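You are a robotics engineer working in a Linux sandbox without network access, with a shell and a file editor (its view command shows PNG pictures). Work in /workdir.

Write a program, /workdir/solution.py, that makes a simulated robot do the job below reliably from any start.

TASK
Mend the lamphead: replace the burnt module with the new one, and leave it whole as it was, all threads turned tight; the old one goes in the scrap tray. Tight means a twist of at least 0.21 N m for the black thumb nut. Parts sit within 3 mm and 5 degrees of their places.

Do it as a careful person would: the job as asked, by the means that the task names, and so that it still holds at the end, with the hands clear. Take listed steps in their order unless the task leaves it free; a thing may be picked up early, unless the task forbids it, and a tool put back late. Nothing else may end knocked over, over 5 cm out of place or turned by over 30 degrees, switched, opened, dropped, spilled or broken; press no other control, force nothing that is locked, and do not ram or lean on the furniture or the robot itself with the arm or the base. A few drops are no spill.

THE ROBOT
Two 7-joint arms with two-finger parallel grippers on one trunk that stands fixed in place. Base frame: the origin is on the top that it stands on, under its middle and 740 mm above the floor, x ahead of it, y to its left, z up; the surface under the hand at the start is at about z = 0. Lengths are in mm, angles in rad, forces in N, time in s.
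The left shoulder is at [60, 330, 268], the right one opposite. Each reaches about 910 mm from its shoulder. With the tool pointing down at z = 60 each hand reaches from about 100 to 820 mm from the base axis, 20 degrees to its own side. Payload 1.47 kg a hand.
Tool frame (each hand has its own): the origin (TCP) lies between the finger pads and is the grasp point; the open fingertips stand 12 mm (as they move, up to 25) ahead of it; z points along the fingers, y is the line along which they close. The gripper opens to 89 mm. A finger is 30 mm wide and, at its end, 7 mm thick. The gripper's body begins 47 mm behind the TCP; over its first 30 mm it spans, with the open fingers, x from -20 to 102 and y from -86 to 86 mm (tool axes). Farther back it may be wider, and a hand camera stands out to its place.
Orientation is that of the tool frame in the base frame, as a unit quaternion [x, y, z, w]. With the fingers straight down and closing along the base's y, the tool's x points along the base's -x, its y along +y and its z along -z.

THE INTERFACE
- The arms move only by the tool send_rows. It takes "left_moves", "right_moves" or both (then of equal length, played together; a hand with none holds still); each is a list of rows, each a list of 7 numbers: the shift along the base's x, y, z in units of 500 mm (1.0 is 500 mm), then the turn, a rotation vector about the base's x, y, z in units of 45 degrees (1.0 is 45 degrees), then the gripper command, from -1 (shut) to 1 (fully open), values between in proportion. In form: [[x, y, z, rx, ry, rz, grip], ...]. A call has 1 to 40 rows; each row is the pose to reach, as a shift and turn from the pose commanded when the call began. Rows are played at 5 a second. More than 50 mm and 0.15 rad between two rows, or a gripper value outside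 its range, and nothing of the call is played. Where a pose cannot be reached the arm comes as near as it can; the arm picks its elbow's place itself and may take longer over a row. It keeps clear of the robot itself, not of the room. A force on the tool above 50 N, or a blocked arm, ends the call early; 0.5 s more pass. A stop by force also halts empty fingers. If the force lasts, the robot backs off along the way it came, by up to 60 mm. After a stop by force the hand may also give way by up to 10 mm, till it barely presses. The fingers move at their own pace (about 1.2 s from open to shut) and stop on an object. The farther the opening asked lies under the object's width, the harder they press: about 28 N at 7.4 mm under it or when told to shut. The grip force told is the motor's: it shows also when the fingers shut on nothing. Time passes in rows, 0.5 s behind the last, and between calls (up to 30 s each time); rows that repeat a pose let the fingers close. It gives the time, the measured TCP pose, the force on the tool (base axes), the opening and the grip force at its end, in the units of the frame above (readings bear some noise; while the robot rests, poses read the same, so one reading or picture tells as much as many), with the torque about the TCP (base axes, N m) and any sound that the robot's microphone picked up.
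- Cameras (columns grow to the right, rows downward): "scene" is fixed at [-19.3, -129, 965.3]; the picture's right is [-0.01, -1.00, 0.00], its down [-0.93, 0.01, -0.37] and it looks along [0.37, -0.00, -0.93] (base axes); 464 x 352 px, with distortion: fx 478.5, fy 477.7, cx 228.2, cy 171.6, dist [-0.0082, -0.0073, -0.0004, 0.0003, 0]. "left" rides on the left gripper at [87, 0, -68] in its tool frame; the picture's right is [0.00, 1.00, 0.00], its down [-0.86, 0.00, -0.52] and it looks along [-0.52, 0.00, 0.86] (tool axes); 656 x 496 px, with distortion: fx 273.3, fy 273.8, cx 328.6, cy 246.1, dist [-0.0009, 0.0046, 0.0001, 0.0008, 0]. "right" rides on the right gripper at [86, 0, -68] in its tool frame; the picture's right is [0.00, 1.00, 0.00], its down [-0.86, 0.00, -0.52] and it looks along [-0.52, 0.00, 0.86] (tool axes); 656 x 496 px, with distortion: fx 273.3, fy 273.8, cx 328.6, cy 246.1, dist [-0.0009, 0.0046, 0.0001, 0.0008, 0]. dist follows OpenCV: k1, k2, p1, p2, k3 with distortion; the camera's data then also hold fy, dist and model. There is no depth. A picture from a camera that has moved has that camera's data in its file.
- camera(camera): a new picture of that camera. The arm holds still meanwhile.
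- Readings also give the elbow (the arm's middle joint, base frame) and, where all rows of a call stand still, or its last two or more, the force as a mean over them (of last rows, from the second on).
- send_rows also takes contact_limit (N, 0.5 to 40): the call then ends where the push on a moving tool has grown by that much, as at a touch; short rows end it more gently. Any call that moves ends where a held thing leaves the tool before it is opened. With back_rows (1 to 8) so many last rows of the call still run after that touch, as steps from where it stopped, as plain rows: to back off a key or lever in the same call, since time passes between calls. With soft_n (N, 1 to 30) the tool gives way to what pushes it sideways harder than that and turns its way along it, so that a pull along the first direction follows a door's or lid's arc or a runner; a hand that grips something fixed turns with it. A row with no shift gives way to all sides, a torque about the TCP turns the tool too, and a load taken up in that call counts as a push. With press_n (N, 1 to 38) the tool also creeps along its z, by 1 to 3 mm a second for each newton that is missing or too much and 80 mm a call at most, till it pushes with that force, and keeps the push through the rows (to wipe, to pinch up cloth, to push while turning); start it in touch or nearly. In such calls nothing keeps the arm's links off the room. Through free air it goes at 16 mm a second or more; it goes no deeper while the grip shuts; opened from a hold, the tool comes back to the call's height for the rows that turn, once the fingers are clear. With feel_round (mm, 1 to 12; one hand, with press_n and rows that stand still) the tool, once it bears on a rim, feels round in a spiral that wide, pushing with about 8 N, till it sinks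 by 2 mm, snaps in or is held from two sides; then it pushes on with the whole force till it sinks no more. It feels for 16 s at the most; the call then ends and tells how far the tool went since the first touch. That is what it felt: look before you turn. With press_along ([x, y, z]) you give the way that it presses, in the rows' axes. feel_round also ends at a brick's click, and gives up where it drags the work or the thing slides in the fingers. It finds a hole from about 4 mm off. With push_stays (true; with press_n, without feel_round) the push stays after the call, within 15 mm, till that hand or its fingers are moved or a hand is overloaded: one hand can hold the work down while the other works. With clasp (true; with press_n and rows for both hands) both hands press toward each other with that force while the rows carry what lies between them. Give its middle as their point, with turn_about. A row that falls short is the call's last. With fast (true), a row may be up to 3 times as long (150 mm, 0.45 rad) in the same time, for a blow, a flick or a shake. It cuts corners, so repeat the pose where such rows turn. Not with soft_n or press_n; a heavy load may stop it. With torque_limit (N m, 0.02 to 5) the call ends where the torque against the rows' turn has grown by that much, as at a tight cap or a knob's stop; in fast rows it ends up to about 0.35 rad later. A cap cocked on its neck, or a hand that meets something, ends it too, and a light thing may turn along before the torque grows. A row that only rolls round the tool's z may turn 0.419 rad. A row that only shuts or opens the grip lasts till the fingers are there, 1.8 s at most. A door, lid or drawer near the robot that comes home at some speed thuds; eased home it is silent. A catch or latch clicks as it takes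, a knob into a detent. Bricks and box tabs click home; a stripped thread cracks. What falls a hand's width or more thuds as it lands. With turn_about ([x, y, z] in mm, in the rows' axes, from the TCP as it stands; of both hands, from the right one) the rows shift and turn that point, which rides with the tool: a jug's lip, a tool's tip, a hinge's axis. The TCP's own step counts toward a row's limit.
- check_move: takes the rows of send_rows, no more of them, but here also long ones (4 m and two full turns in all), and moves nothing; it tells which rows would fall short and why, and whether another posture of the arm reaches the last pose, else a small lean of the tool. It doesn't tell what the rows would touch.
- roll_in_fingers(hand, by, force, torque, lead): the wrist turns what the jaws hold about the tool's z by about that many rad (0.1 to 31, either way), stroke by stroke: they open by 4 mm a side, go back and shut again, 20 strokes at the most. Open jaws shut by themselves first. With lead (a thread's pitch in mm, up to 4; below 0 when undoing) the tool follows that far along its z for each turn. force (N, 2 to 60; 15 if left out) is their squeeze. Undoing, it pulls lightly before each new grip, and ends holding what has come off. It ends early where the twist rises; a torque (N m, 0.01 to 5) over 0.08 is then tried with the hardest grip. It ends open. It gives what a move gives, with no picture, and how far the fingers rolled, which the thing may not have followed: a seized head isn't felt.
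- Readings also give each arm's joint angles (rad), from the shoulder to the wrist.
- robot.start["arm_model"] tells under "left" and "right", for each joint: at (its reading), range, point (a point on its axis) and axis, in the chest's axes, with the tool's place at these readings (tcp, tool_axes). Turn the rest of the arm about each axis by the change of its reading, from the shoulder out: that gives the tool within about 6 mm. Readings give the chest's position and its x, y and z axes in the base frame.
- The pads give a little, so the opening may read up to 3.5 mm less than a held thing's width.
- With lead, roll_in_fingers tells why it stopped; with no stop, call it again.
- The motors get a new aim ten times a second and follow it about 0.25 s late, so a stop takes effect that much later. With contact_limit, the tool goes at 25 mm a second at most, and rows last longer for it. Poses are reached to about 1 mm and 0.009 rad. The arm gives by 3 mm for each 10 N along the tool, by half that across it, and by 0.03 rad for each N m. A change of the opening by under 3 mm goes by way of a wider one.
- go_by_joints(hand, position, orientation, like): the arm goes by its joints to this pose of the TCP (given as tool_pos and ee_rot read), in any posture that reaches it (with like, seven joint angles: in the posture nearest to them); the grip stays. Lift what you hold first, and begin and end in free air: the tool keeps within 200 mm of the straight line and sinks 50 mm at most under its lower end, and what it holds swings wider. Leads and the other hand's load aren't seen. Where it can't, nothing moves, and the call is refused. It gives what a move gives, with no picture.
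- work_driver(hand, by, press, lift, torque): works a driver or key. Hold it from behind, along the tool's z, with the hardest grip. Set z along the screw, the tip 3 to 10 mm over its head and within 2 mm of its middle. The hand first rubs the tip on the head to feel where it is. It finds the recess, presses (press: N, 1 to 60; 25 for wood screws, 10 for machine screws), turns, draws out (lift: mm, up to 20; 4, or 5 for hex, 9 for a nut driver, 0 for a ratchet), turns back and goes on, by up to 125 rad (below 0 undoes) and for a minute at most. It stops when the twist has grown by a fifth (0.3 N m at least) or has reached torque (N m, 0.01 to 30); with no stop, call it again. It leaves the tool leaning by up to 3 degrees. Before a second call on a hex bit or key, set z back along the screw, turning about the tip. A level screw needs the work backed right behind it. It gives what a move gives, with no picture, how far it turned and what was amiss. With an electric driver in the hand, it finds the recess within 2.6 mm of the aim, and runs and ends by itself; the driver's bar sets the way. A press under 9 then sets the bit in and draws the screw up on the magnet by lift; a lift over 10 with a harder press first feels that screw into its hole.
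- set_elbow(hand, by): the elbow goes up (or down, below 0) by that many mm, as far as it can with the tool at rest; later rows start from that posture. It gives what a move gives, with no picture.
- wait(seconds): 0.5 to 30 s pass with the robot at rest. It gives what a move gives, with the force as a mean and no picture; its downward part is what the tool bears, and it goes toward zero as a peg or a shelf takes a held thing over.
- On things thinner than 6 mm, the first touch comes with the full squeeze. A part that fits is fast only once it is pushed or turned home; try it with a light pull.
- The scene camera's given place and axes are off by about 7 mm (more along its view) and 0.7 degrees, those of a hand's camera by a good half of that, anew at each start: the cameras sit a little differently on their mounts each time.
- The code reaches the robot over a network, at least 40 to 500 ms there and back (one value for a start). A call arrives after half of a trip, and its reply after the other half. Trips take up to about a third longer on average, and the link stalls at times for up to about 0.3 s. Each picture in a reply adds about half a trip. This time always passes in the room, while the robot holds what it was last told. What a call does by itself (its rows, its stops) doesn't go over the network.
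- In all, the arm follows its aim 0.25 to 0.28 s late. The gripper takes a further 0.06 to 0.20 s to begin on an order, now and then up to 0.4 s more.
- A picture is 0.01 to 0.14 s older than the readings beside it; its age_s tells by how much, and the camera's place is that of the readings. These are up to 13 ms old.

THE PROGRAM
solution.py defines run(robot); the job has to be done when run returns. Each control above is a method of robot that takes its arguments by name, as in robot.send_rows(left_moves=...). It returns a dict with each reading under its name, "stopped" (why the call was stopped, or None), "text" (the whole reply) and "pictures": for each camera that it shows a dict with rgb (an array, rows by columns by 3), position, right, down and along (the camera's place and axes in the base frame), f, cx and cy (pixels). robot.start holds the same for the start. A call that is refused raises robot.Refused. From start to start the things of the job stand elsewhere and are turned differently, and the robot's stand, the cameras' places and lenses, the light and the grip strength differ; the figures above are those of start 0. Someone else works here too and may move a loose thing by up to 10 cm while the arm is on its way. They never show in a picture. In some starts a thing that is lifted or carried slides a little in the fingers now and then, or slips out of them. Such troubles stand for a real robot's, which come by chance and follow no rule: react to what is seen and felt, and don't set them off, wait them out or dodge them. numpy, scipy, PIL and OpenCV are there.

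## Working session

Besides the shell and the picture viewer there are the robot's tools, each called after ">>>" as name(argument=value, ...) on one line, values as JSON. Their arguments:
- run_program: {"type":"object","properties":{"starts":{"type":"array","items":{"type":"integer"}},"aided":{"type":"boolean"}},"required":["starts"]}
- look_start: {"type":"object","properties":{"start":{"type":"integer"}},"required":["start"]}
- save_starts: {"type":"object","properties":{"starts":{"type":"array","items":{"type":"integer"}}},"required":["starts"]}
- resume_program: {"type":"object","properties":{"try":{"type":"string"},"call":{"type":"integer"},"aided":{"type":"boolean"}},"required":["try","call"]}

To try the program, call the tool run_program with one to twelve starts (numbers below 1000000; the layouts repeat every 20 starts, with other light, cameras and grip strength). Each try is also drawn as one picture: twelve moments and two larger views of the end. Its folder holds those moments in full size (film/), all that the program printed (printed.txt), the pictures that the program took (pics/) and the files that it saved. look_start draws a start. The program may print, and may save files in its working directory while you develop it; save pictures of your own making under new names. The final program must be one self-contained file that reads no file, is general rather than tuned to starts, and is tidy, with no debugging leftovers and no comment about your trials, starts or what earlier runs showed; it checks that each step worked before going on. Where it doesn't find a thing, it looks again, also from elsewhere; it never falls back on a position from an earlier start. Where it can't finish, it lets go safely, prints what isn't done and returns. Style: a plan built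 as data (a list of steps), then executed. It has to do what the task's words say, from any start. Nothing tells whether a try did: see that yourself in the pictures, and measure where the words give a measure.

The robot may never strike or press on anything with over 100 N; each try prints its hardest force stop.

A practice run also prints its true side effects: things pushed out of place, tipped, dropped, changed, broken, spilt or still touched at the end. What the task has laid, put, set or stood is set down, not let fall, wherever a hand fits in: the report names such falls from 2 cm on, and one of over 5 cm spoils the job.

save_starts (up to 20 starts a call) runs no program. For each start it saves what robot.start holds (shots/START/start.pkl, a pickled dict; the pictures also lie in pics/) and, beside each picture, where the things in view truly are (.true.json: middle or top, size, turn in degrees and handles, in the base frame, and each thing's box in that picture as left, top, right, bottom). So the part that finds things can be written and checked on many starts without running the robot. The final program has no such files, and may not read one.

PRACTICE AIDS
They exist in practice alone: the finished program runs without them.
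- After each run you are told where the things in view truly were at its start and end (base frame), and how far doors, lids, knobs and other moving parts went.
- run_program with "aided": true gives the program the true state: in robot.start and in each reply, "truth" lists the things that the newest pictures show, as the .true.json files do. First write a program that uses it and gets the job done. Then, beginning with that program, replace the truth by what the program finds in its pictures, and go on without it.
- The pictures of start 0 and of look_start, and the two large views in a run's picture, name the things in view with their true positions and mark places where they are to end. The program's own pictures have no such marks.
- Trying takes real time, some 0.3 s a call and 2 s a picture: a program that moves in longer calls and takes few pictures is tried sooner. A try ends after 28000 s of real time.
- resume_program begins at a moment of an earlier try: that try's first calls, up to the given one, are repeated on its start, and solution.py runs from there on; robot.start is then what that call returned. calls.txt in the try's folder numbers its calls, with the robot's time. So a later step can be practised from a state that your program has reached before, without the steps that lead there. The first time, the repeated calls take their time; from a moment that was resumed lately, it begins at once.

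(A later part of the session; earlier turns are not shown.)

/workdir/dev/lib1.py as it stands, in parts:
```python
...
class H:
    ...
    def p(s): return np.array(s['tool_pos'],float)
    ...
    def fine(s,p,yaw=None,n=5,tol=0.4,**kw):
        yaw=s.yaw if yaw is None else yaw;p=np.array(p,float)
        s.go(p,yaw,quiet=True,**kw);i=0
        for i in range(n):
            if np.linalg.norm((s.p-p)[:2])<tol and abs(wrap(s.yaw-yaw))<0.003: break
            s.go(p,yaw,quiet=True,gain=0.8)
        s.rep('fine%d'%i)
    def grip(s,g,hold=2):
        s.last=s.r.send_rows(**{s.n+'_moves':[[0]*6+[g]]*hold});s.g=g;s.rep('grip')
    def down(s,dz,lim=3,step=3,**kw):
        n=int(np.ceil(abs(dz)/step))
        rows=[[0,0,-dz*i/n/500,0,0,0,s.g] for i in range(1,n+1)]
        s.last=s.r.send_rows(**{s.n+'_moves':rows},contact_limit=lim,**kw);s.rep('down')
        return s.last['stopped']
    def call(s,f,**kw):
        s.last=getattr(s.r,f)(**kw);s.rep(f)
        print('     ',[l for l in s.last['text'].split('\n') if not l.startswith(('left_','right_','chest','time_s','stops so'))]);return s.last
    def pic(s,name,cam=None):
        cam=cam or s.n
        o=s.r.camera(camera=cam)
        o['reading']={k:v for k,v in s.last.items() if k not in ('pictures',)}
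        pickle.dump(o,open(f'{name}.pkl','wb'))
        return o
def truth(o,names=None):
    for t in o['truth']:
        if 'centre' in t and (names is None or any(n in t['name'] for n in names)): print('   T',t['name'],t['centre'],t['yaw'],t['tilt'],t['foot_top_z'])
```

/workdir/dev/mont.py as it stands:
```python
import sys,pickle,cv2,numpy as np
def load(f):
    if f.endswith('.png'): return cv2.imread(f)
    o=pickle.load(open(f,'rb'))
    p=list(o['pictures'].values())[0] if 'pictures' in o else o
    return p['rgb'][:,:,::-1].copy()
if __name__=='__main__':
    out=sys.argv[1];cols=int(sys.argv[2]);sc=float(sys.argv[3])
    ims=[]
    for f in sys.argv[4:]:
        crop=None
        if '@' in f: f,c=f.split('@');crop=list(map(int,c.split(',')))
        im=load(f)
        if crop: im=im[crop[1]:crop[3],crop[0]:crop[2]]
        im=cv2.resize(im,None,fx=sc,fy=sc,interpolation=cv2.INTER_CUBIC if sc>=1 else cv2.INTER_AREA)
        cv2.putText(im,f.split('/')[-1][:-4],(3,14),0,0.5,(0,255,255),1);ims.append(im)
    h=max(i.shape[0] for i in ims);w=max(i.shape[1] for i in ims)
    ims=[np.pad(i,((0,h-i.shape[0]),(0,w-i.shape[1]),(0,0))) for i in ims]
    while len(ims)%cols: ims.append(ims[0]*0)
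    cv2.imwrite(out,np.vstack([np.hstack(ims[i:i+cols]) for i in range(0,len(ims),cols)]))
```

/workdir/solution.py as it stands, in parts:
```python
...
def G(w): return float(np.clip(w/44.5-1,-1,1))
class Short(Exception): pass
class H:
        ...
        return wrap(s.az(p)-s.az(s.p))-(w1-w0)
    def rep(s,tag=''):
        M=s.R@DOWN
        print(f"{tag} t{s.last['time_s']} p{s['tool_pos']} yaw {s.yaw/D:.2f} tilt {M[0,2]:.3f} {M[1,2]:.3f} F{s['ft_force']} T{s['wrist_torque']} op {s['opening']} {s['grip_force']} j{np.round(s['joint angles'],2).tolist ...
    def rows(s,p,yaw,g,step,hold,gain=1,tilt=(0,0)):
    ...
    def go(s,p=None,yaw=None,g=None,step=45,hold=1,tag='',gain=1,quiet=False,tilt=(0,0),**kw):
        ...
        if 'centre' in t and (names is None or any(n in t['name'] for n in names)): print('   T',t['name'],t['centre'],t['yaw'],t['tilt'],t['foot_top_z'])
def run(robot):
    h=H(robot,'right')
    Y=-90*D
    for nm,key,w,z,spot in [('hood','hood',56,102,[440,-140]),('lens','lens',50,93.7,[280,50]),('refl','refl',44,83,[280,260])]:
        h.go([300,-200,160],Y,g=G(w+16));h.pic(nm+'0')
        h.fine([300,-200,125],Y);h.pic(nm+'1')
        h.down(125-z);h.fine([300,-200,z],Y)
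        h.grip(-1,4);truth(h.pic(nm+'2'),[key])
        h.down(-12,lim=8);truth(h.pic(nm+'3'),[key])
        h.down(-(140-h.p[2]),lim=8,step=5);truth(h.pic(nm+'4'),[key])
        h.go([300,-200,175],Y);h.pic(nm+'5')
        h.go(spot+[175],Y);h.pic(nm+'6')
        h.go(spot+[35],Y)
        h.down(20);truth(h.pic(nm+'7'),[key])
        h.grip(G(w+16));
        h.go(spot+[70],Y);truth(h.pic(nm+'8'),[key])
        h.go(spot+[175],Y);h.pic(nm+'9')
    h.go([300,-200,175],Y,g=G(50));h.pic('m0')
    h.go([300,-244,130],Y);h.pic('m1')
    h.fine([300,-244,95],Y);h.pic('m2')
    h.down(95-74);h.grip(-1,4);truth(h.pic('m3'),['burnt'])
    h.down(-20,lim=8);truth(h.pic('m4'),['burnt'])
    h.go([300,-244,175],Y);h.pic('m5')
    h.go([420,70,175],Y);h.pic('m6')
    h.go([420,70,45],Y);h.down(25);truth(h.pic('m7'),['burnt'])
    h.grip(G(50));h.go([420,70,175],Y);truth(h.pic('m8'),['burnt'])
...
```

View /workdir/dev/m.png

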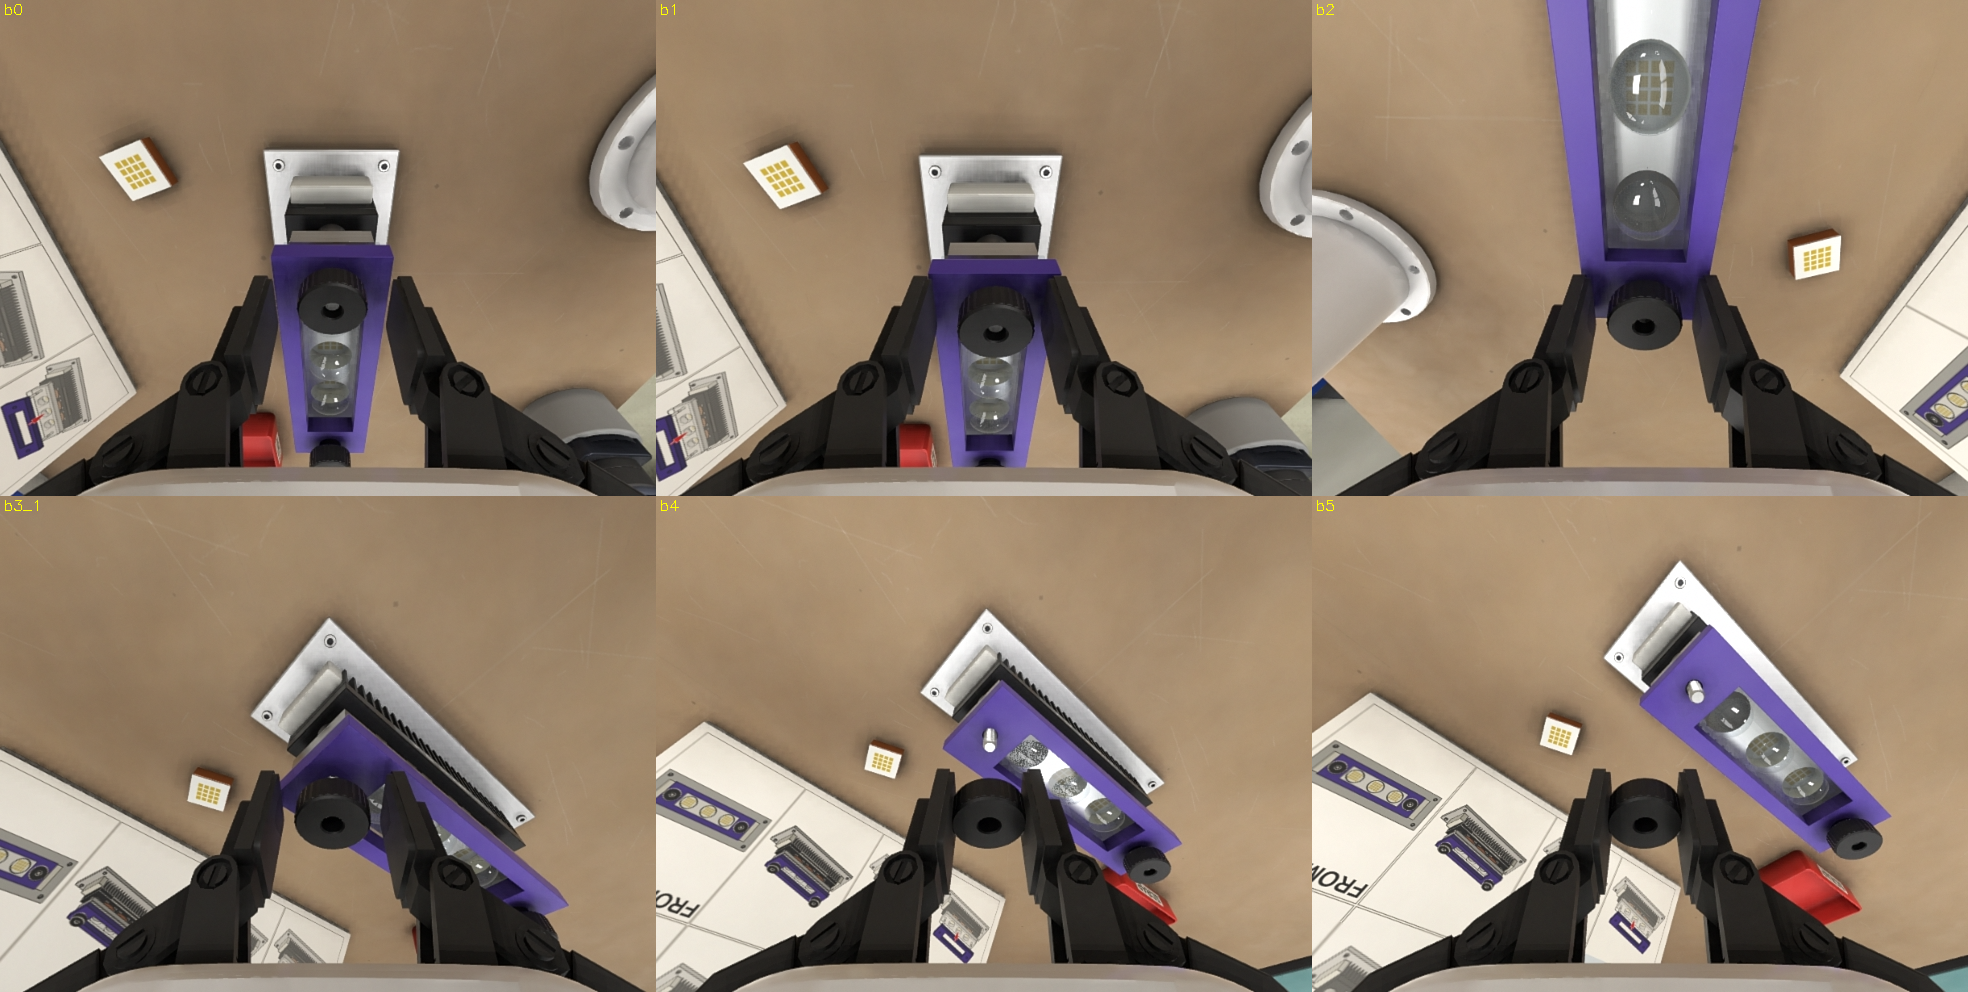

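```bash
cd /workdir; python3 - <<'E'
s=open('solution.py').read()
s=s.replace("    h=H(robot,'right')\n    Y=-90*D\n","    h=H(robot,'right');l=H(robot,'left');l.go([250,620,380],-0.6);h.last=l.last\n    Y=-90*D\n")
s=s.replace("def rep(s,tag=''):\n","def rep(s,tag=''):\n        if QUIET: return\n").replace("class Short","QUIET=False\nclass Short")
s=s.replace("def run(robot):\n","def run(robot):\n    global QUIET\n    QUIET=True\n").replace("    h.go([300,-200,175],Y,g=G(50))","    QUIET=False\n    h.go([300,-200,175],Y,g=G(50))")
open('solution.py','w').write(s)
E
```

```text
(no output)
```

>>> resume_program(try="005_start0", call=51, aided=true)

```text
start 0: the program ran to its end; ended at 561 s after 123 calls; force stops 0; side effects: none; picture: runs/007_start0/film.png
truly, at the start (base frame, mm): module middle [300.0, -156.0, 51.0], turned -90.0 degrees; module middle [300.0, -200.0, 51.0], turned -90.0 degrees; module middle [430.0, -311.0, 6.0], turned -161.0 degrees; reflector block middle [300.0, -200.0, 64.0], turned -90.0 degrees; lens plate middle [300.0, -200.0, 77.0], turned -90.0 degrees; lamp hood middle [300.0, -200.0, 84.0], turned -90.0 degrees; black thumb nut middle [300.0, -120.0, 99.0], turned -90.0 degrees; black thumb nut middle [300.0, -280.0, 99.0], turned -90.0 degrees; burnt module middle [300.0, -244.0, 51.0], turned -90.0 degrees; scrap top [420.0, 70.0, 4.0], turned -90.0 degrees; scrap tray middle [420.0, 70.0, 15.0], turned -90.0 degrees; lamphead leaflet middle [616.0, -259.0, 133.0], turned -93.0 degrees
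truly, at the end (base frame, mm): module middle [300.0, -156.0, 51.0], turned -90.0 degrees; module middle [300.0, -200.0, 51.0], turned -90.0 degrees; module middle [430.0, -311.0, 6.0], turned -161.0 degrees; reflector block middle [282.0, 261.0, 6.0], turned -90.0 degrees; lens plate middle [280.0, 48.0, 7.0], turned -90.0 degrees; lamp hood middle [439.0, -138.0, 6.0], turned -90.0 degrees; black thumb nut middle [192.0, 60.0, 9.0], turned -91.0 degrees; black thumb nut middle [189.0, -2.0, 9.0], turned -91.0 degrees; burnt module middle [421.0, 71.0, 10.0], turned -90.0 degrees; scrap top [420.0, 70.0, 4.0], turned -90.0 degrees; lamphead leaflet middle [616.0, -259.0, 133.0], turned -93.0 degrees; scrap tray middle [420.0, 70.0, 15.0], turned -90.0 degrees
, 0.0] op 31.9 28.4 j[0.65, -0.76, -0.29, 2.81, -0.23, 1.09, -1.03] 
 t538.8 p[419.3, 71.6, 174.2] yaw -90.00 tilt -0.001 0.004 F[0.3, -0.5, -0.2] T[0.0, 0.01, -0.01] op 31.9 27.9 j[0.89, 0.28, -0.06, 1.84, 0.02, 1.02, -0.74] 
 t540.5 p[418.7, 69.0, 44.2] yaw -90.00 tilt 0.001 -0.001 F[0.2, -0.5, 0.0] T[0.01, 0.0, -0.01] op 31.9 28.1 j[0.91, 0.48, -0.08, 1.97, 0.06, 0.7, -0.78] 
down t542.2 p[421.0, 69.3, 33.5] yaw -90.00 tilt 0.001 -0.001 F[0.7, 0.2, -0.2] T[0.0, 0.03, 0.01] op 31.9 28.1 j[0.91, 0.51, -0.08, 1.96, 0.06, 0.68, -0.78] STOP stopped in row 6 (right hand): the force on the tool changed by as much as was asked; the 
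   T burnt module [421.0, 71.0, 10.0] -90.0 0 [4.0, 16.0]
grip t543.7 p[421.0, 69.3, 33.5] yaw -90.00 tilt 0.001 -0.001 F[-1.0, -0.1, -0.6] T[-0.02, 0.0, 0.0] op 50.3 0.0 j[0.91, 0.51, -0.08, 1.96, 0.06, 0.68, -0.78] 
 t545.3 p[420.9, 69.6, 175.0] yaw -90.00 tilt -0.001 -0.004 F[-0.1, 0.3, -0.1] T[0.02, -0.04, 0.01] op 50.3 0.0 j[0.9, 0.27, -0.07, 1.85, 0.02, 1.01, -0.75] 
   T burnt module [421.0, 71.0, 10.0] -90.0 0 [4.0, 16.0]
 t547.7 p[298.2, -243.8, 174.2] yaw -90.00 tilt -0.001 -0.007 F[0.1, -1.0, 1.0] T[0.0, 0.01, 0.01] op 89.0 0.2 j[0.63, -0.77, -0.28, 2.82, -0.21, 1.08, -1.04] 
 t548.9 p[300.1, -244.4, 110.9] yaw -90.00 tilt 0.000 0.011 F[1.4, -0.2, 0.9] T[0.01, 0.0, 0.02] op 89.0 0.0 j[0.62, -0.61, -0.31, 2.93, -0.26, 0.83, -1.03] 
 t550.2 p[299.6, -298.5, 109.8] yaw -89.84 tilt -0.003 -0.006 F[0.3, -0.5, 0.8] T[0.03, -0.01, 0.02] op 89.0 0.1 j[0.48, -0.71, -0.42, 2.97, -0.35, 0.87, -1.19] 
 t551.5 p[299.3, -245.2, 175.8] yaw -90.00 tilt 0.003 0.006 F[0.6, -0.5, 0.1] T[-0.02, 0.0, -0.02] op 89.0 0.0 j[0.63, -0.76, -0.28, 2.81, -0.22, 1.09, -1.04] 
 t554.6 p[300.9, -243.9, 174.6] yaw 179.89 tilt -0.004 -0.006 F[-0.7, -0.2, -0.6] T[0.02, 0.01, 0.0] op 89.0 0.1 j[0.28, -0.74, 0.06, 2.82, 0.05, 1.06, 0.3] 
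 t555.8 p[299.2, -244.0, 120.9] yaw 180.00 tilt -0.002 0.004 F[0.8, 0.2, -0.9] T[-0.01, -0.03, 0.01] op 89.0 0.0 j[0.28, -0.63, 0.08, 2.92, 0.06, 0.85, 0.3] 
 t556.9 p[269.8, -243.7, 118.5] yaw 179.89 tilt 0.002 0.004 F[0.2, 0.3, 0.2] T[-0.01, 0.01, -0.01] op 89.0 0.0 j[0.31, -0.77, 0.1, 3.0, 0.08, 0.91, 0.33] 
 t558.1 p[302.3, -245.8, 176.8] yaw 180.00 tilt -0.004 -0.008 F[-0.3, 0.8, 0.3] T[0.03, -0.02, 0.03] op 89.0 0.1 j[0.27, -0.74, 0.06, 2.81, 0.05, 1.06, 0.29] 
 t561.3 p[299.0, -242.6, 173.7] yaw -90.16 tilt -0.004 0.001 F[-0.2, -0.7, 0.2] T[0.0, 0.0, -0.01] op 89.0 0.0 j[0.63, -0.77, -0.27, 2.82, -0.22, 1.08, -1.03]
```

```bash
cd /workdir/runs/007_start0;  python3 ../../dev/mont.py ../../dev/m.png 3 1 {hood,lens,refl}{0,4,8}.pkl
```

```text
(no output)
```

View /workdir/dev/m.png

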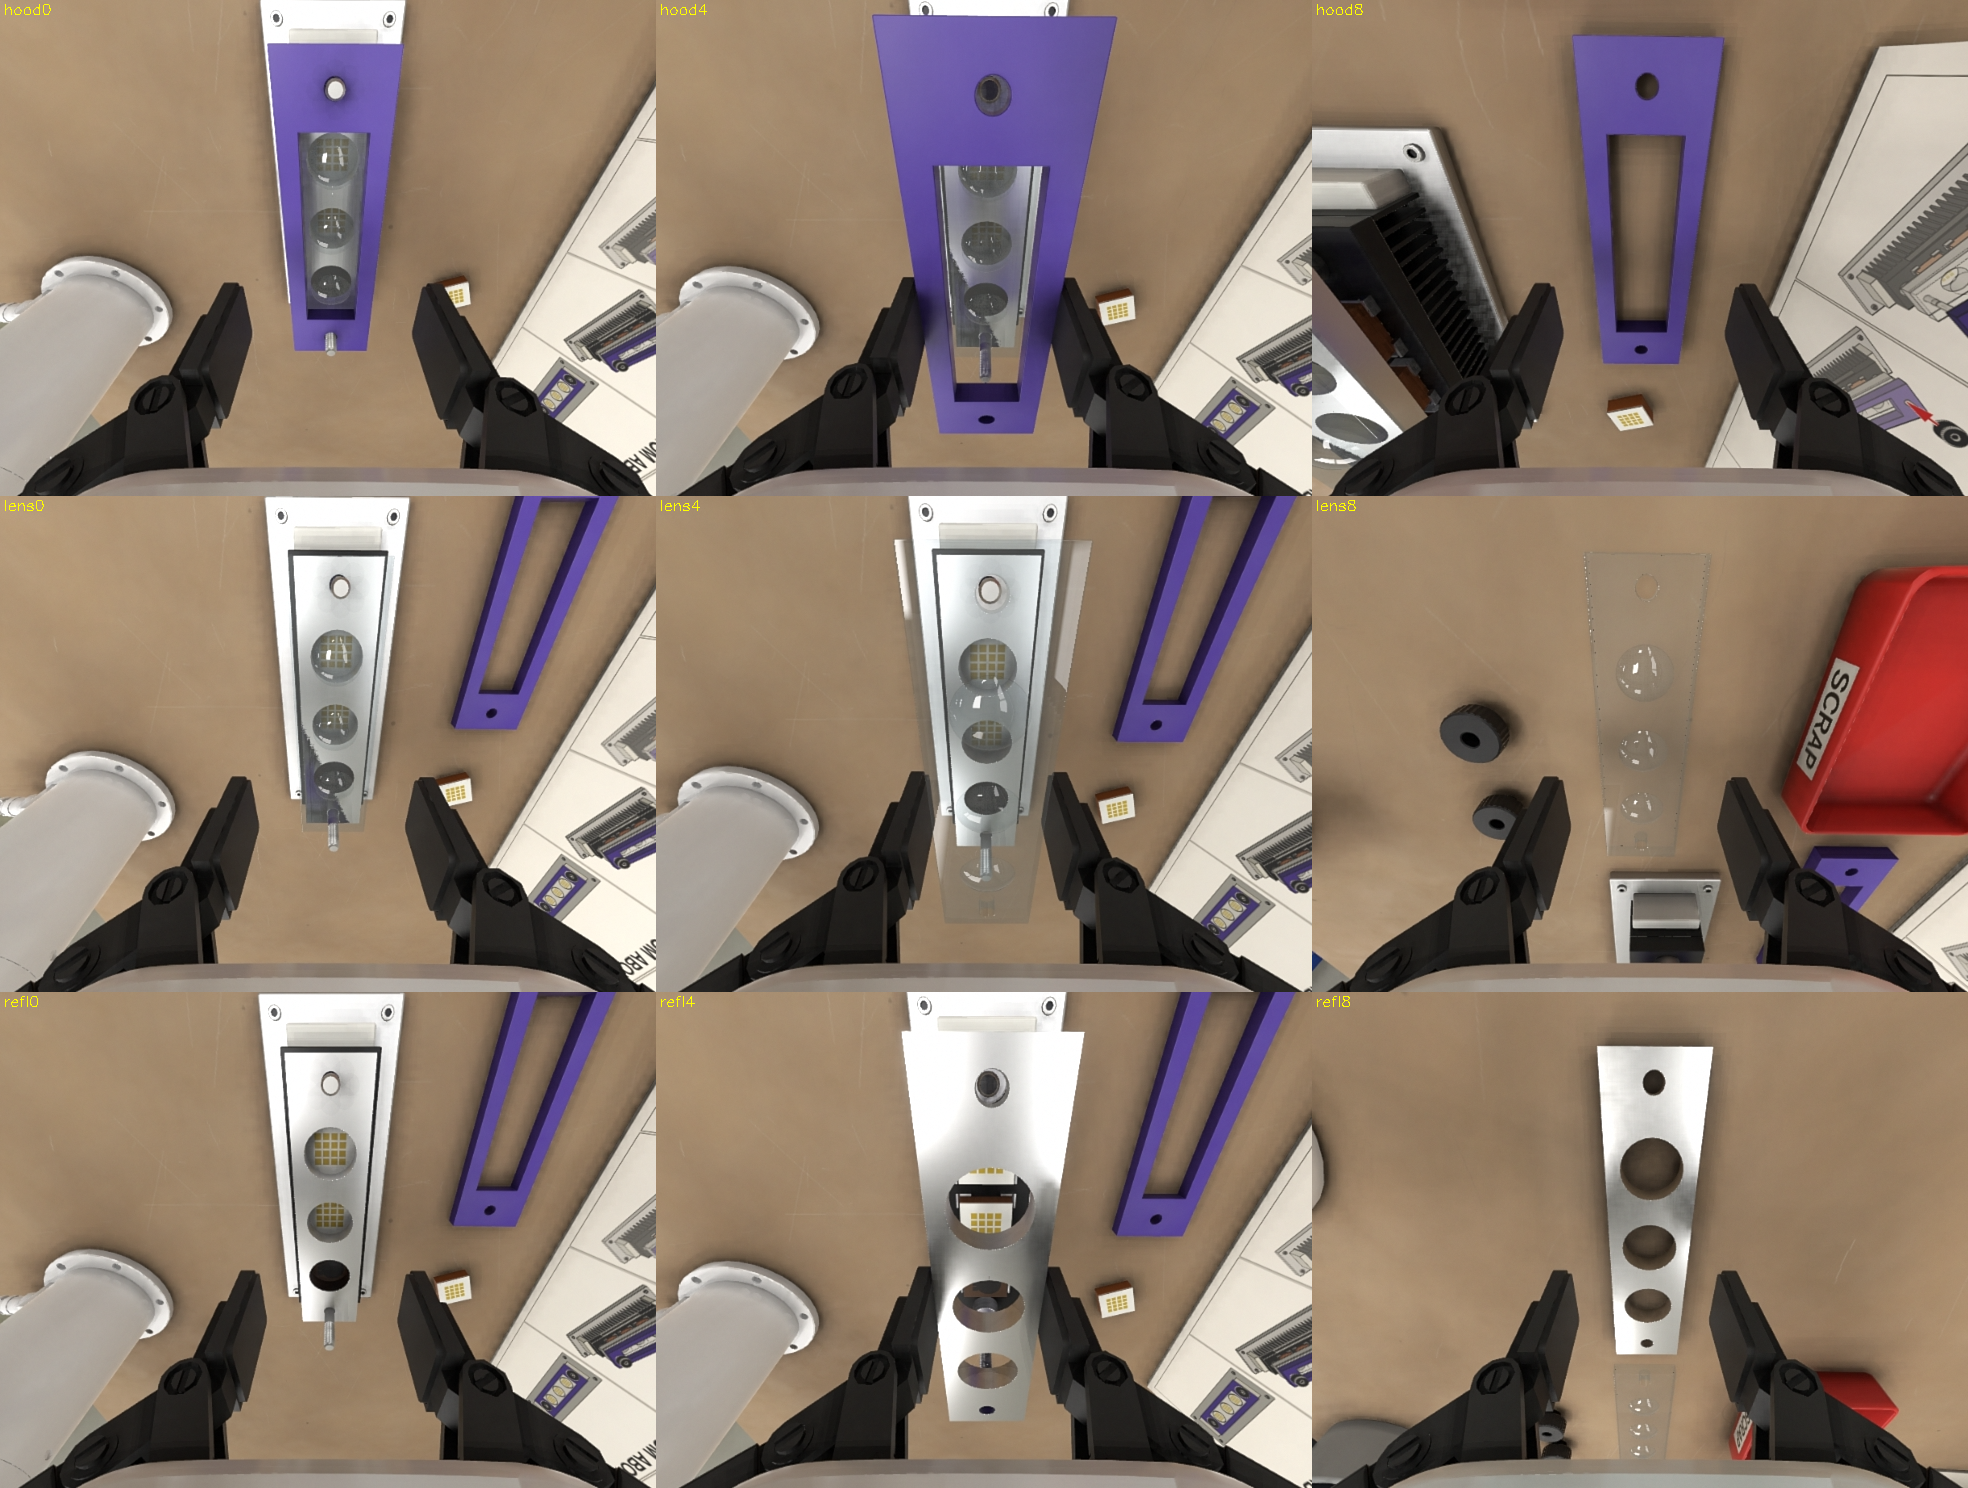

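```bash
cd /workdir/runs/007_start0;  python3 ../../dev/mont.py ../../dev/m.png 3 2 m0.pkl@180,20,490,370 m2.pkl@180,20,490,370 m4.pkl@180,20,490,370 n1.pkl@180,20,490,370 n3.pkl@180,20,490,370 n2.pkl@180,20,490,370
```

```text
(no output)
```

View /workdir/dev/m.png

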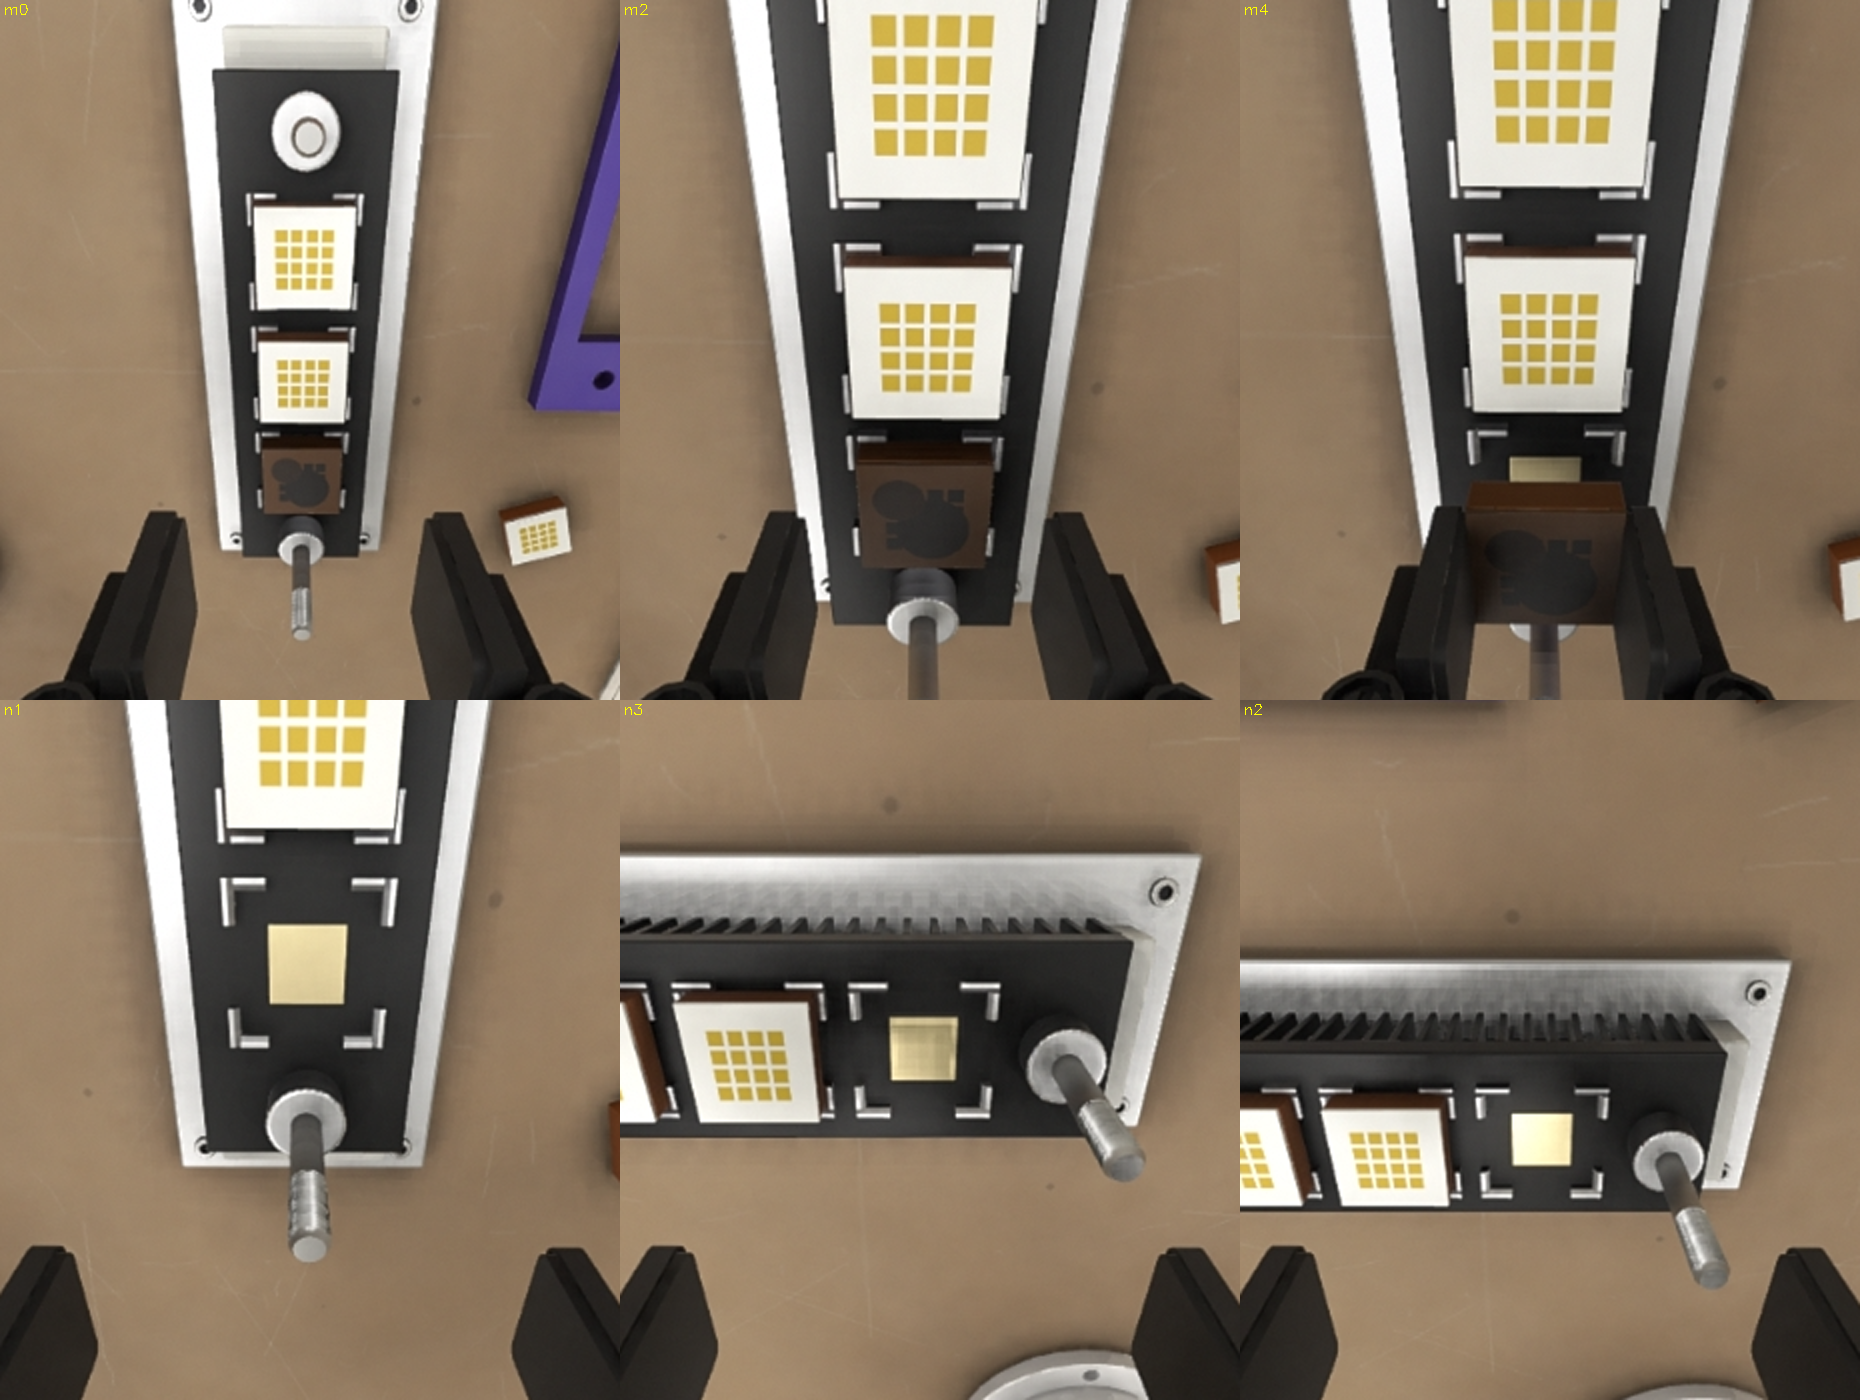

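```bash
cd /workdir; sed -i "s/def rep(s,tag=''):/def rep(s,tag=''):\n        if QUIET[0]: return/; s/^class Short/QUIET=[False]\nclass Short/" dev/lib1.py; cat dev/lib1.py > solution.py; cat >> solution.py <<'E'
def find(o,name,near=None):
    c=[t for t in o['truth'] if t['name']==name]
    if near is not None: c.sort(key=lambda t:np.linalg.norm(np.array(t['centre'][:2])-near))
    return c[0]
def brief(h,tag):
    print(tag,'p',h['tool_pos'],'yaw %.2f'%(h.yaw/D),'F',h['ft_force'],'T',h['wrist_torque'],'op',h['opening'],'STOP' if h.last['stopped'] else '')
def run(robot):
    QUIET[0]=True
    h=H(robot,'right')
    Y=-90*D
    ym=(-161+90)*D
    h.go([430,-311,175],ym,g=G(55));h.go([430,-311,70],ym);h.pic('nm0')
    h.fine([430,-311,45],ym);h.pic('nm1');h.down(45-28);h.grip(-1,4);truth(h.pic('nm2'),['module'])
    h.go([430,-311,175],ym);h.pic('nm3');h.go([300,-244,175],Y);h.pic('nm4');h.go([300,-244,90],Y);truth(h.pic('nm5'),['module'])
    for off in [(0,0),(1,0),(2,0),(3,0),(0,1),(0,2),(0,3),(0,0)]:
        h.fine([300+off[0],-244+off[1],81],Y,tol=0.3);brief(h,f'mod {off} above');h.down(14,lim=4,step=1.5);brief(h,'      down')
        if off==(0,0): truth(h.pic('nm6'),['module'])
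        last=h.p
        h.down(-9,lim=10)
    h.fine([300,-244,81],Y,tol=0.3);h.down(14,lim=4,step=1.5)
    h.grip(G(46));h.go([300,-244,175],Y);truth(h.pic('nm7'),['module'])
    for nm,key,w,z,spot in [('refl','reflector block',44,25,[282,261]),('lens','lens plate',50,23.7,[280,48]),('hood','lamp hood',56,23,[439,-138])]:
        h.go(spot+[175],Y,g=G(w+16));h.go(spot+[60],Y);h.pic(nm+'0')
        h.fine(spot+[35],Y);h.down(35-z);h.grip(-1,4);h.pic(nm+'1')
        h.go(spot+[175],Y);h.pic(nm+'2')
        h.go([300,-200,175],Y);h.fine([300,-200,135],Y);truth(h.pic(nm+'3'),[key])
        for off in [(0,0),(1,0),(2,0),(3,0),(0,1),(0,2),(0,3),(0,0)]:
            h.fine([300+off[0],-200+off[1],129],Y,tol=0.3);brief(h,f'{nm} {off} above');h.down(14,lim=4,step=1.5);brief(h,'      down')
            h.down(-(130-h.p[2]),lim=15)
        h.fine([300,-200,129],Y,tol=0.3);h.pic(nm+'4');h.down(55,lim=6,step=2.5);brief(h,'  home');truth(h.pic(nm+'5'),[key])
        h.grip(G(w+16));h.go([300,-200,175],Y);truth(h.pic(nm+'6'),[key])
    spot=[192,60]
    h.go(spot+[175],Y,g=G(50));h.go(spot+[70],Y);h.pic('nut0');h.fine(spot+[45],Y);h.down(45-28);h.grip(-1,4);h.pic('nut1')
    h.go(spot+[175],Y);h.go([300,-120,175],Y);h.pic('nut2');h.fine([300,-120,136],Y);truth(h.pic('nut3'),['nut'])
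    for off in [(0,0),(1,0),(2,0),(3,0),(0,1),(0,2),(0,3),(0,0)]:
        h.fine([300+off[0],-120+off[1],134],Y,tol=0.3);brief(h,f'nut {off} above');h.down(14,lim=4,step=1.5);brief(h,'      down')
        h.down(-(134-h.p[2]),lim=15)
    h.fine([300,-120,134],Y,tol=0.3);h.down(14,lim=4,step=1.5);truth(h.pic('nut4'),['nut'])
    QUIET[0]=False
    for i in range(5):
        h.call('roll_in_fingers',hand='right',by=31,force=15,torque=0.3,lead=1.25)
        truth(h.pic('nut5'),['nut'])
        if h.last['stopped']: break
    print({k:v for k,v in h.last.items() if not k.startswith(('left','right','text','truth'))})
E
```

```text
(no output)
```

>>> resume_program(try="007_start0", call=123, aided=true)

```text
start 0: the program crashed; ended at 521 s after 16 calls; force stops 1, the hardest at 52 N; side effects: ch led2 is still touched; ch reflector is still touched; picture: runs/008_start0/film.png
truly, at the start (base frame, mm): module middle [300.0, -156.0, 51.0], turned -90.0 degrees; module middle [300.0, -200.0, 51.0], turned -90.0 degrees; module middle [430.0, -311.0, 6.0], turned -161.0 degrees; reflector block middle [300.0, -200.0, 64.0], turned -90.0 degrees; lens plate middle [300.0, -200.0, 77.0], turned -90.0 degrees; lamp hood middle [300.0, -200.0, 84.0], turned -90.0 degrees; black thumb nut middle [300.0, -120.0, 99.0], turned -90.0 degrees; black thumb nut middle [300.0, -280.0, 99.0], turned -90.0 degrees; burnt module middle [300.0, -244.0, 51.0], turned -90.0 degrees; scrap top [420.0, 70.0, 4.0], turned -90.0 degrees; scrap tray middle [420.0, 70.0, 15.0], turned -90.0 degrees; lamphead leaflet middle [616.0, -259.0, 133.0], turned -93.0 degrees
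truly, at the end (base frame, mm): module middle [300.0, -156.0, 51.0], turned -90.0 degrees; module middle [300.0, -200.0, 51.0], turned -90.0 degrees; module middle [303.0, -241.0, 76.0], turned -180.0 degrees; reflector block middle [300.0, -201.0, 64.0], turned -90.0 degrees; lens plate middle [281.0, 48.0, 7.0], turned -90.0 degrees; lamp hood middle [439.0, -138.0, 6.0], turned -90.0 degrees; black thumb nut middle [192.0, 60.0, 9.0], turned -91.0 degrees; black thumb nut middle [189.0, -2.0, 9.0], turned -91.0 degrees; scrap top [420.0, 70.0, 4.0], turned -90.0 degrees; lamphead leaflet middle [616.0, -259.0, 133.0], turned -93.0 degrees; scrap tray middle [420.0, 70.0, 15.0], turned -90.0 degrees
   T module [300.0, -156.0, 51.0] -90.0 0 [45.0, 57.0]
   T module [430.0, -311.0, 6.0] -161.0 0 [0.0, 12.0]
   T burnt module [300.0, -244.0, 51.0] -90.0 0 [45.0, 57.0]
   T module [300.0, -156.0, 51.0] -90.0 0 [45.0, 57.0]
   T module [300.0, -200.0, 51.0] -90.0 0 [45.0, 57.0]
   T module [303.0, -241.0, 76.0] -180.0 1 [70.0, 83.0]
   T burnt module [300.0, -244.0, 51.0] -90.0 0 [45.0, 57.0]
time_s: 521.0
left_tool_pos: [250.6, 619.6, 379.9]
left_ee_rot: [0.295, 0.956, 0.0, 0.001]
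left_ft_force: [-0.3, 0.7, 1.0]
left_wrist_torque: [-0.03, -0.03, 0.02]
left_opening: 88.8
left_grip_force: 0.0
left_joint angles: [-1.278, -0.438, 0.215, 2.018, 0.091, 1.555, 1.459]
left_elbow: [48.1, 253.6, 554.6]
right_tool_pos: [302.8, -241.0, 94.8]
right_ee_rot: [0.706, 0.708, 0.001, -0.003]
right_ft_force: [-9.2, 4.1, 41.6]
right_wrist_torque: [-0.28, 0.6, -0.02]
right_opening: 32.0
right_grip_force: 28.2
right_joint angles: [0.618, -0.543, -0.321, 2.941, -0.237, 0.737, -1.054]
right_elbow: [-18.1, -405.4, 548.2]
right joints allow a turn about the tool's z of: [4.887, -2.618]
chest position: [0.0, 0.2, 268.1]
chest axes: [[1.0, 0.0, 0.0004], [0.0, 1.0, -0.0004], [-0.0004, 0.0004, 1.0]]
stops so far: 1, the hardest at 52 N
Traceback (most recent call last):
  File "solution.py", line 99, in run
    h.fine([300+off[0],-244+off[1],81],Y,tol=0.3);brief(h,f'mod {off} above');h.down(14,lim=4,step=1.5);brief(h,'      down')
    ~~~~~~^^^^^^^^^^^^^^^^^^^^^^^^^^^^^^^^^^^^^^^
  File "solution.py", line 60, in fine
    s.go(p,yaw,quiet=True,**kw);i=0
    ~~~~^^^^^^^^^^^^^^^^^^^^^^^
  File "solution.py", line 56, in go
    print(s.last['text']);raise Short(p)
                          ^^^^^^^^^^^^^^
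<run_path>.Short: [ 300. -244.   81.]
```

```bash
cd /workdir/runs/008_start0; grep -v -E "T module \[300.0, -(156|200)" printed.txt | head -92 | cut -c1-130
```

```text
   T module [430.0, -311.0, 6.0] -161.0 0 [0.0, 12.0]
   T burnt module [300.0, -244.0, 51.0] -90.0 0 [45.0, 57.0]
   T module [303.0, -241.0, 76.0] -180.0 1 [70.0, 83.0]
   T burnt module [300.0, -244.0, 51.0] -90.0 0 [45.0, 57.0]
time_s: 521.0
left_tool_pos: [250.6, 619.6, 379.9]
left_ee_rot: [0.295, 0.956, 0.0, 0.001]
left_ft_force: [-0.3, 0.7, 1.0]
left_wrist_torque: [-0.03, -0.03, 0.02]
left_opening: 88.8
left_grip_force: 0.0
left_joint angles: [-1.278, -0.438, 0.215, 2.018, 0.091, 1.555, 1.459]
left_elbow: [48.1, 253.6, 554.6]
right_tool_pos: [302.8, -241.0, 94.8]
right_ee_rot: [0.706, 0.708, 0.001, -0.003]
right_ft_force: [-9.2, 4.1, 41.6]
right_wrist_torque: [-0.28, 0.6, -0.02]
right_opening: 32.0
right_grip_force: 28.2
right_joint angles: [0.618, -0.543, -0.321, 2.941, -0.237, 0.737, -1.054]
right_elbow: [-18.1, -405.4, 548.2]
right joints allow a turn about the tool's z of: [4.887, -2.618]
chest position: [0.0, 0.2, 268.1]
chest axes: [[1.0, 0.0, 0.0004], [0.0, 1.0, -0.0004], [-0.0004, 0.0004, 1.0]]
stops so far: 1, the hardest at 52 N
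Traceback (most recent call last):
  File "solution.py", line 99, in run
    h.fine([300+off[0],-244+off[1],81],Y,tol=0.3);brief(h,f'mod {off} above');h.down(14,lim=4,step=1.5);brief(h,'      down')
    ~~~~~~^^^^^^^^^^^^^^^^^^^^^^^^^^^^^^^^^^^^^^^
  File "solution.py", line 60, in fine
    s.go(p,yaw,quiet=True,**kw);i=0
    ~~~~^^^^^^^^^^^^^^^^^^^^^^^
  File "solution.py", line 56, in go
    print(s.last['text']);raise Short(p)
                          ^^^^^^^^^^^^^^
<run_path>.Short: [ 300. -244.   81.]
```

```bash
cd /workdir/runs; tail -2 007_start0/calls.txt; tail -1 005_start0/calls.txt; head -2 007_start0/calls.txt
```

```text
173 558.1 s send_rows
174 561.3 s send_rows
51 430.6 s camera
1 2.4 s send_rows
2 4.5 s send_rows
```

>>> resume_program(try="007_start0", call=174, aided=true)

```text
start 0: the program crashed; ended at 852 s after 267 calls; force stops 1, the hardest at 50 N; side effects: ch hood is still touched; picture: runs/009_start0/film.png
truly, at the start (base frame, mm): module middle [300.0, -156.0, 51.0], turned -90.0 degrees; module middle [300.0, -200.0, 51.0], turned -90.0 degrees; module middle [430.0, -311.0, 6.0], turned -161.0 degrees; reflector block middle [300.0, -200.0, 64.0], turned -90.0 degrees; lens plate middle [300.0, -200.0, 77.0], turned -90.0 degrees; lamp hood middle [300.0, -200.0, 84.0], turned -90.0 degrees; black thumb nut middle [300.0, -120.0, 99.0], turned -90.0 degrees; black thumb nut middle [300.0, -280.0, 99.0], turned -90.0 degrees; burnt module middle [300.0, -244.0, 51.0], turned -90.0 degrees; scrap top [420.0, 70.0, 4.0], turned -90.0 degrees; scrap tray middle [420.0, 70.0, 15.0], turned -90.0 degrees; lamphead leaflet middle [616.0, -259.0, 133.0], turned -93.0 degrees
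truly, at the end (base frame, mm): module middle [300.0, -156.0, 51.0], turned -90.0 degrees; module middle [300.0, -200.0, 51.0], turned -90.0 degrees; module middle [300.0, -244.0, 51.0], turned -180.0 degrees; reflector block middle [356.0, 291.0, 6.0], turned -87.0 degrees; lens plate middle [300.0, -198.0, 111.0], turned -90.0 degrees; lamp hood middle [301.0, -199.0, 118.0], turned -90.0 degrees; black thumb nut middle [192.0, 60.0, 9.0], turned -91.0 degrees; black thumb nut middle [189.0, -2.0, 9.0], turned -91.0 degrees; burnt module middle [421.0, 71.0, 10.0], turned -90.0 degrees; scrap top [420.0, 70.0, 4.0], turned -90.0 degrees; lamphead leaflet middle [616.0, -259.0, 133.0], turned -93.0 degrees; scrap tray middle [420.0, 70.0, 15.0], turned -90.0 degrees; brass thumb nut middle [280.0, 790.0, 9.0], turned -90.0 degrees; strap clamp middle [379.0, 745.0, 5.0], turned 0.0 degrees; strap clamp middle [379.0, 800.0, 5.0], turned 0.0 degrees; brass thumb nut middle [280.0, 855.0, 9.0], turned -90.0 degrees
-0.1] T [-0.02, 0.03, -0.02] op 50.2 STOP
lens (0, 2) above p [300.3, -198.2, 129.1] yaw -89.84 F [0.3, -0.1, -0.5] T [-0.01, 0.01, 0.0] op 50.2 
      down p [300.8, -197.8, 128.1] yaw -89.84 F [0.1, -0.3, 1.5] T [-0.19, -0.01, -0.05] op 50.2 STOP
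lens (0, 3) above p [300.4, -196.7, 129.6] yaw -90.40 F [-0.6, 0.4, -1.3] T [0.0, 0.03, 0.01] op 50.2 
      down p [300.2, -196.1, 128.1] yaw -90.32 F [0.4, 0.0, 0.4] T [0.07, -0.02, 0.0] op 50.2 STOP
lens (0, 0) above p [300.2, -199.5, 129.0] yaw -90.08 F [0.6, -0.2, -0.5] T [0.0, -0.04, -0.02] op 50.2 
      down p [300.4, -200.2, 127.4] yaw -90.08 F [0.1, -0.4, 0.4] T [-0.01, -0.01, 0.01] op 50.2 STOP
  home p [300.4, -198.9, 128.1] yaw -90.00 F [0.4, 0.1, -0.1] T [0.08, 0.0, 0.03] op 50.2 STOP
   T lens plate [300.0, -198.0, 111.0] -90.0 0 [104.0, 118.0]
   T lens plate [300.0, -198.0, 111.0] -90.0 0 [104.0, 118.0]
   T lamp hood [301.0, -199.0, 119.0] -90.0 0 [113.0, 124.0]
time_s: 852.2
left_tool_pos: [250.6, 619.5, 379.8]
left_ee_rot: [0.295, 0.956, 0.0, 0.001]
left_ft_force: [-0.3, 0.7, 0.6]
left_wrist_torque: [-0.04, -0.02, 0.0]
left_opening: 88.8
left_grip_force: 0.1
left_joint angles: [-1.272, -0.438, 0.211, 2.018, 0.091, 1.555, 1.461]
left_elbow: [47.9, 252.2, 556.1]
right_tool_pos: [300.7, -199.9, 136.1]
right_ee_rot: [0.706, 0.708, 0.002, -0.004]
right_ft_force: [-5.7, -5.8, 27.9]
right_wrist_torque: [-0.16, 0.21, 0.03]
right_opening: 55.7
right_grip_force: 27.1
right_joint angles: [0.651, -0.583, -0.173, 2.84, -0.11, 0.88, -0.995]
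right_elbow: [-26.6, -408.4, 540.1]
right joints allow a turn about the tool's z of: [5.061, -2.793]
chest position: [0.0, 0.1, 268.1]
chest axes: [[1.0, 0.0, 0.0003], [0.0, 1.0, -0.0002], [-0.0003, 0.0002, 1.0]]
stops so far: 1, the hardest at 50 N
Traceback (most recent call last):
  File "solution.py", line 111, in run
    h.fine([300+off[0],-200+off[1],129],Y,tol=0.3);brief(h,f'{nm} {off} above');h.down(14,lim=4,step=1.5);brief(h,'      down')
    ~~~~~~^^^^^^^^^^^^^^^^^^^^^^^^^^^^^^^^^^^^^^^^
  File "solution.py", line 60, in fine
    s.go(p,yaw,quiet=True,**kw);i=0
    ~~~~^^^^^^^^^^^^^^^^^^^^^^^
  File "solution.py", line 56, in go
    print(s.last['text']);raise Short(p)
                          ^^^^^^^^^^^^^^
<run_path>.Short: [ 300. -200.  129.]
```

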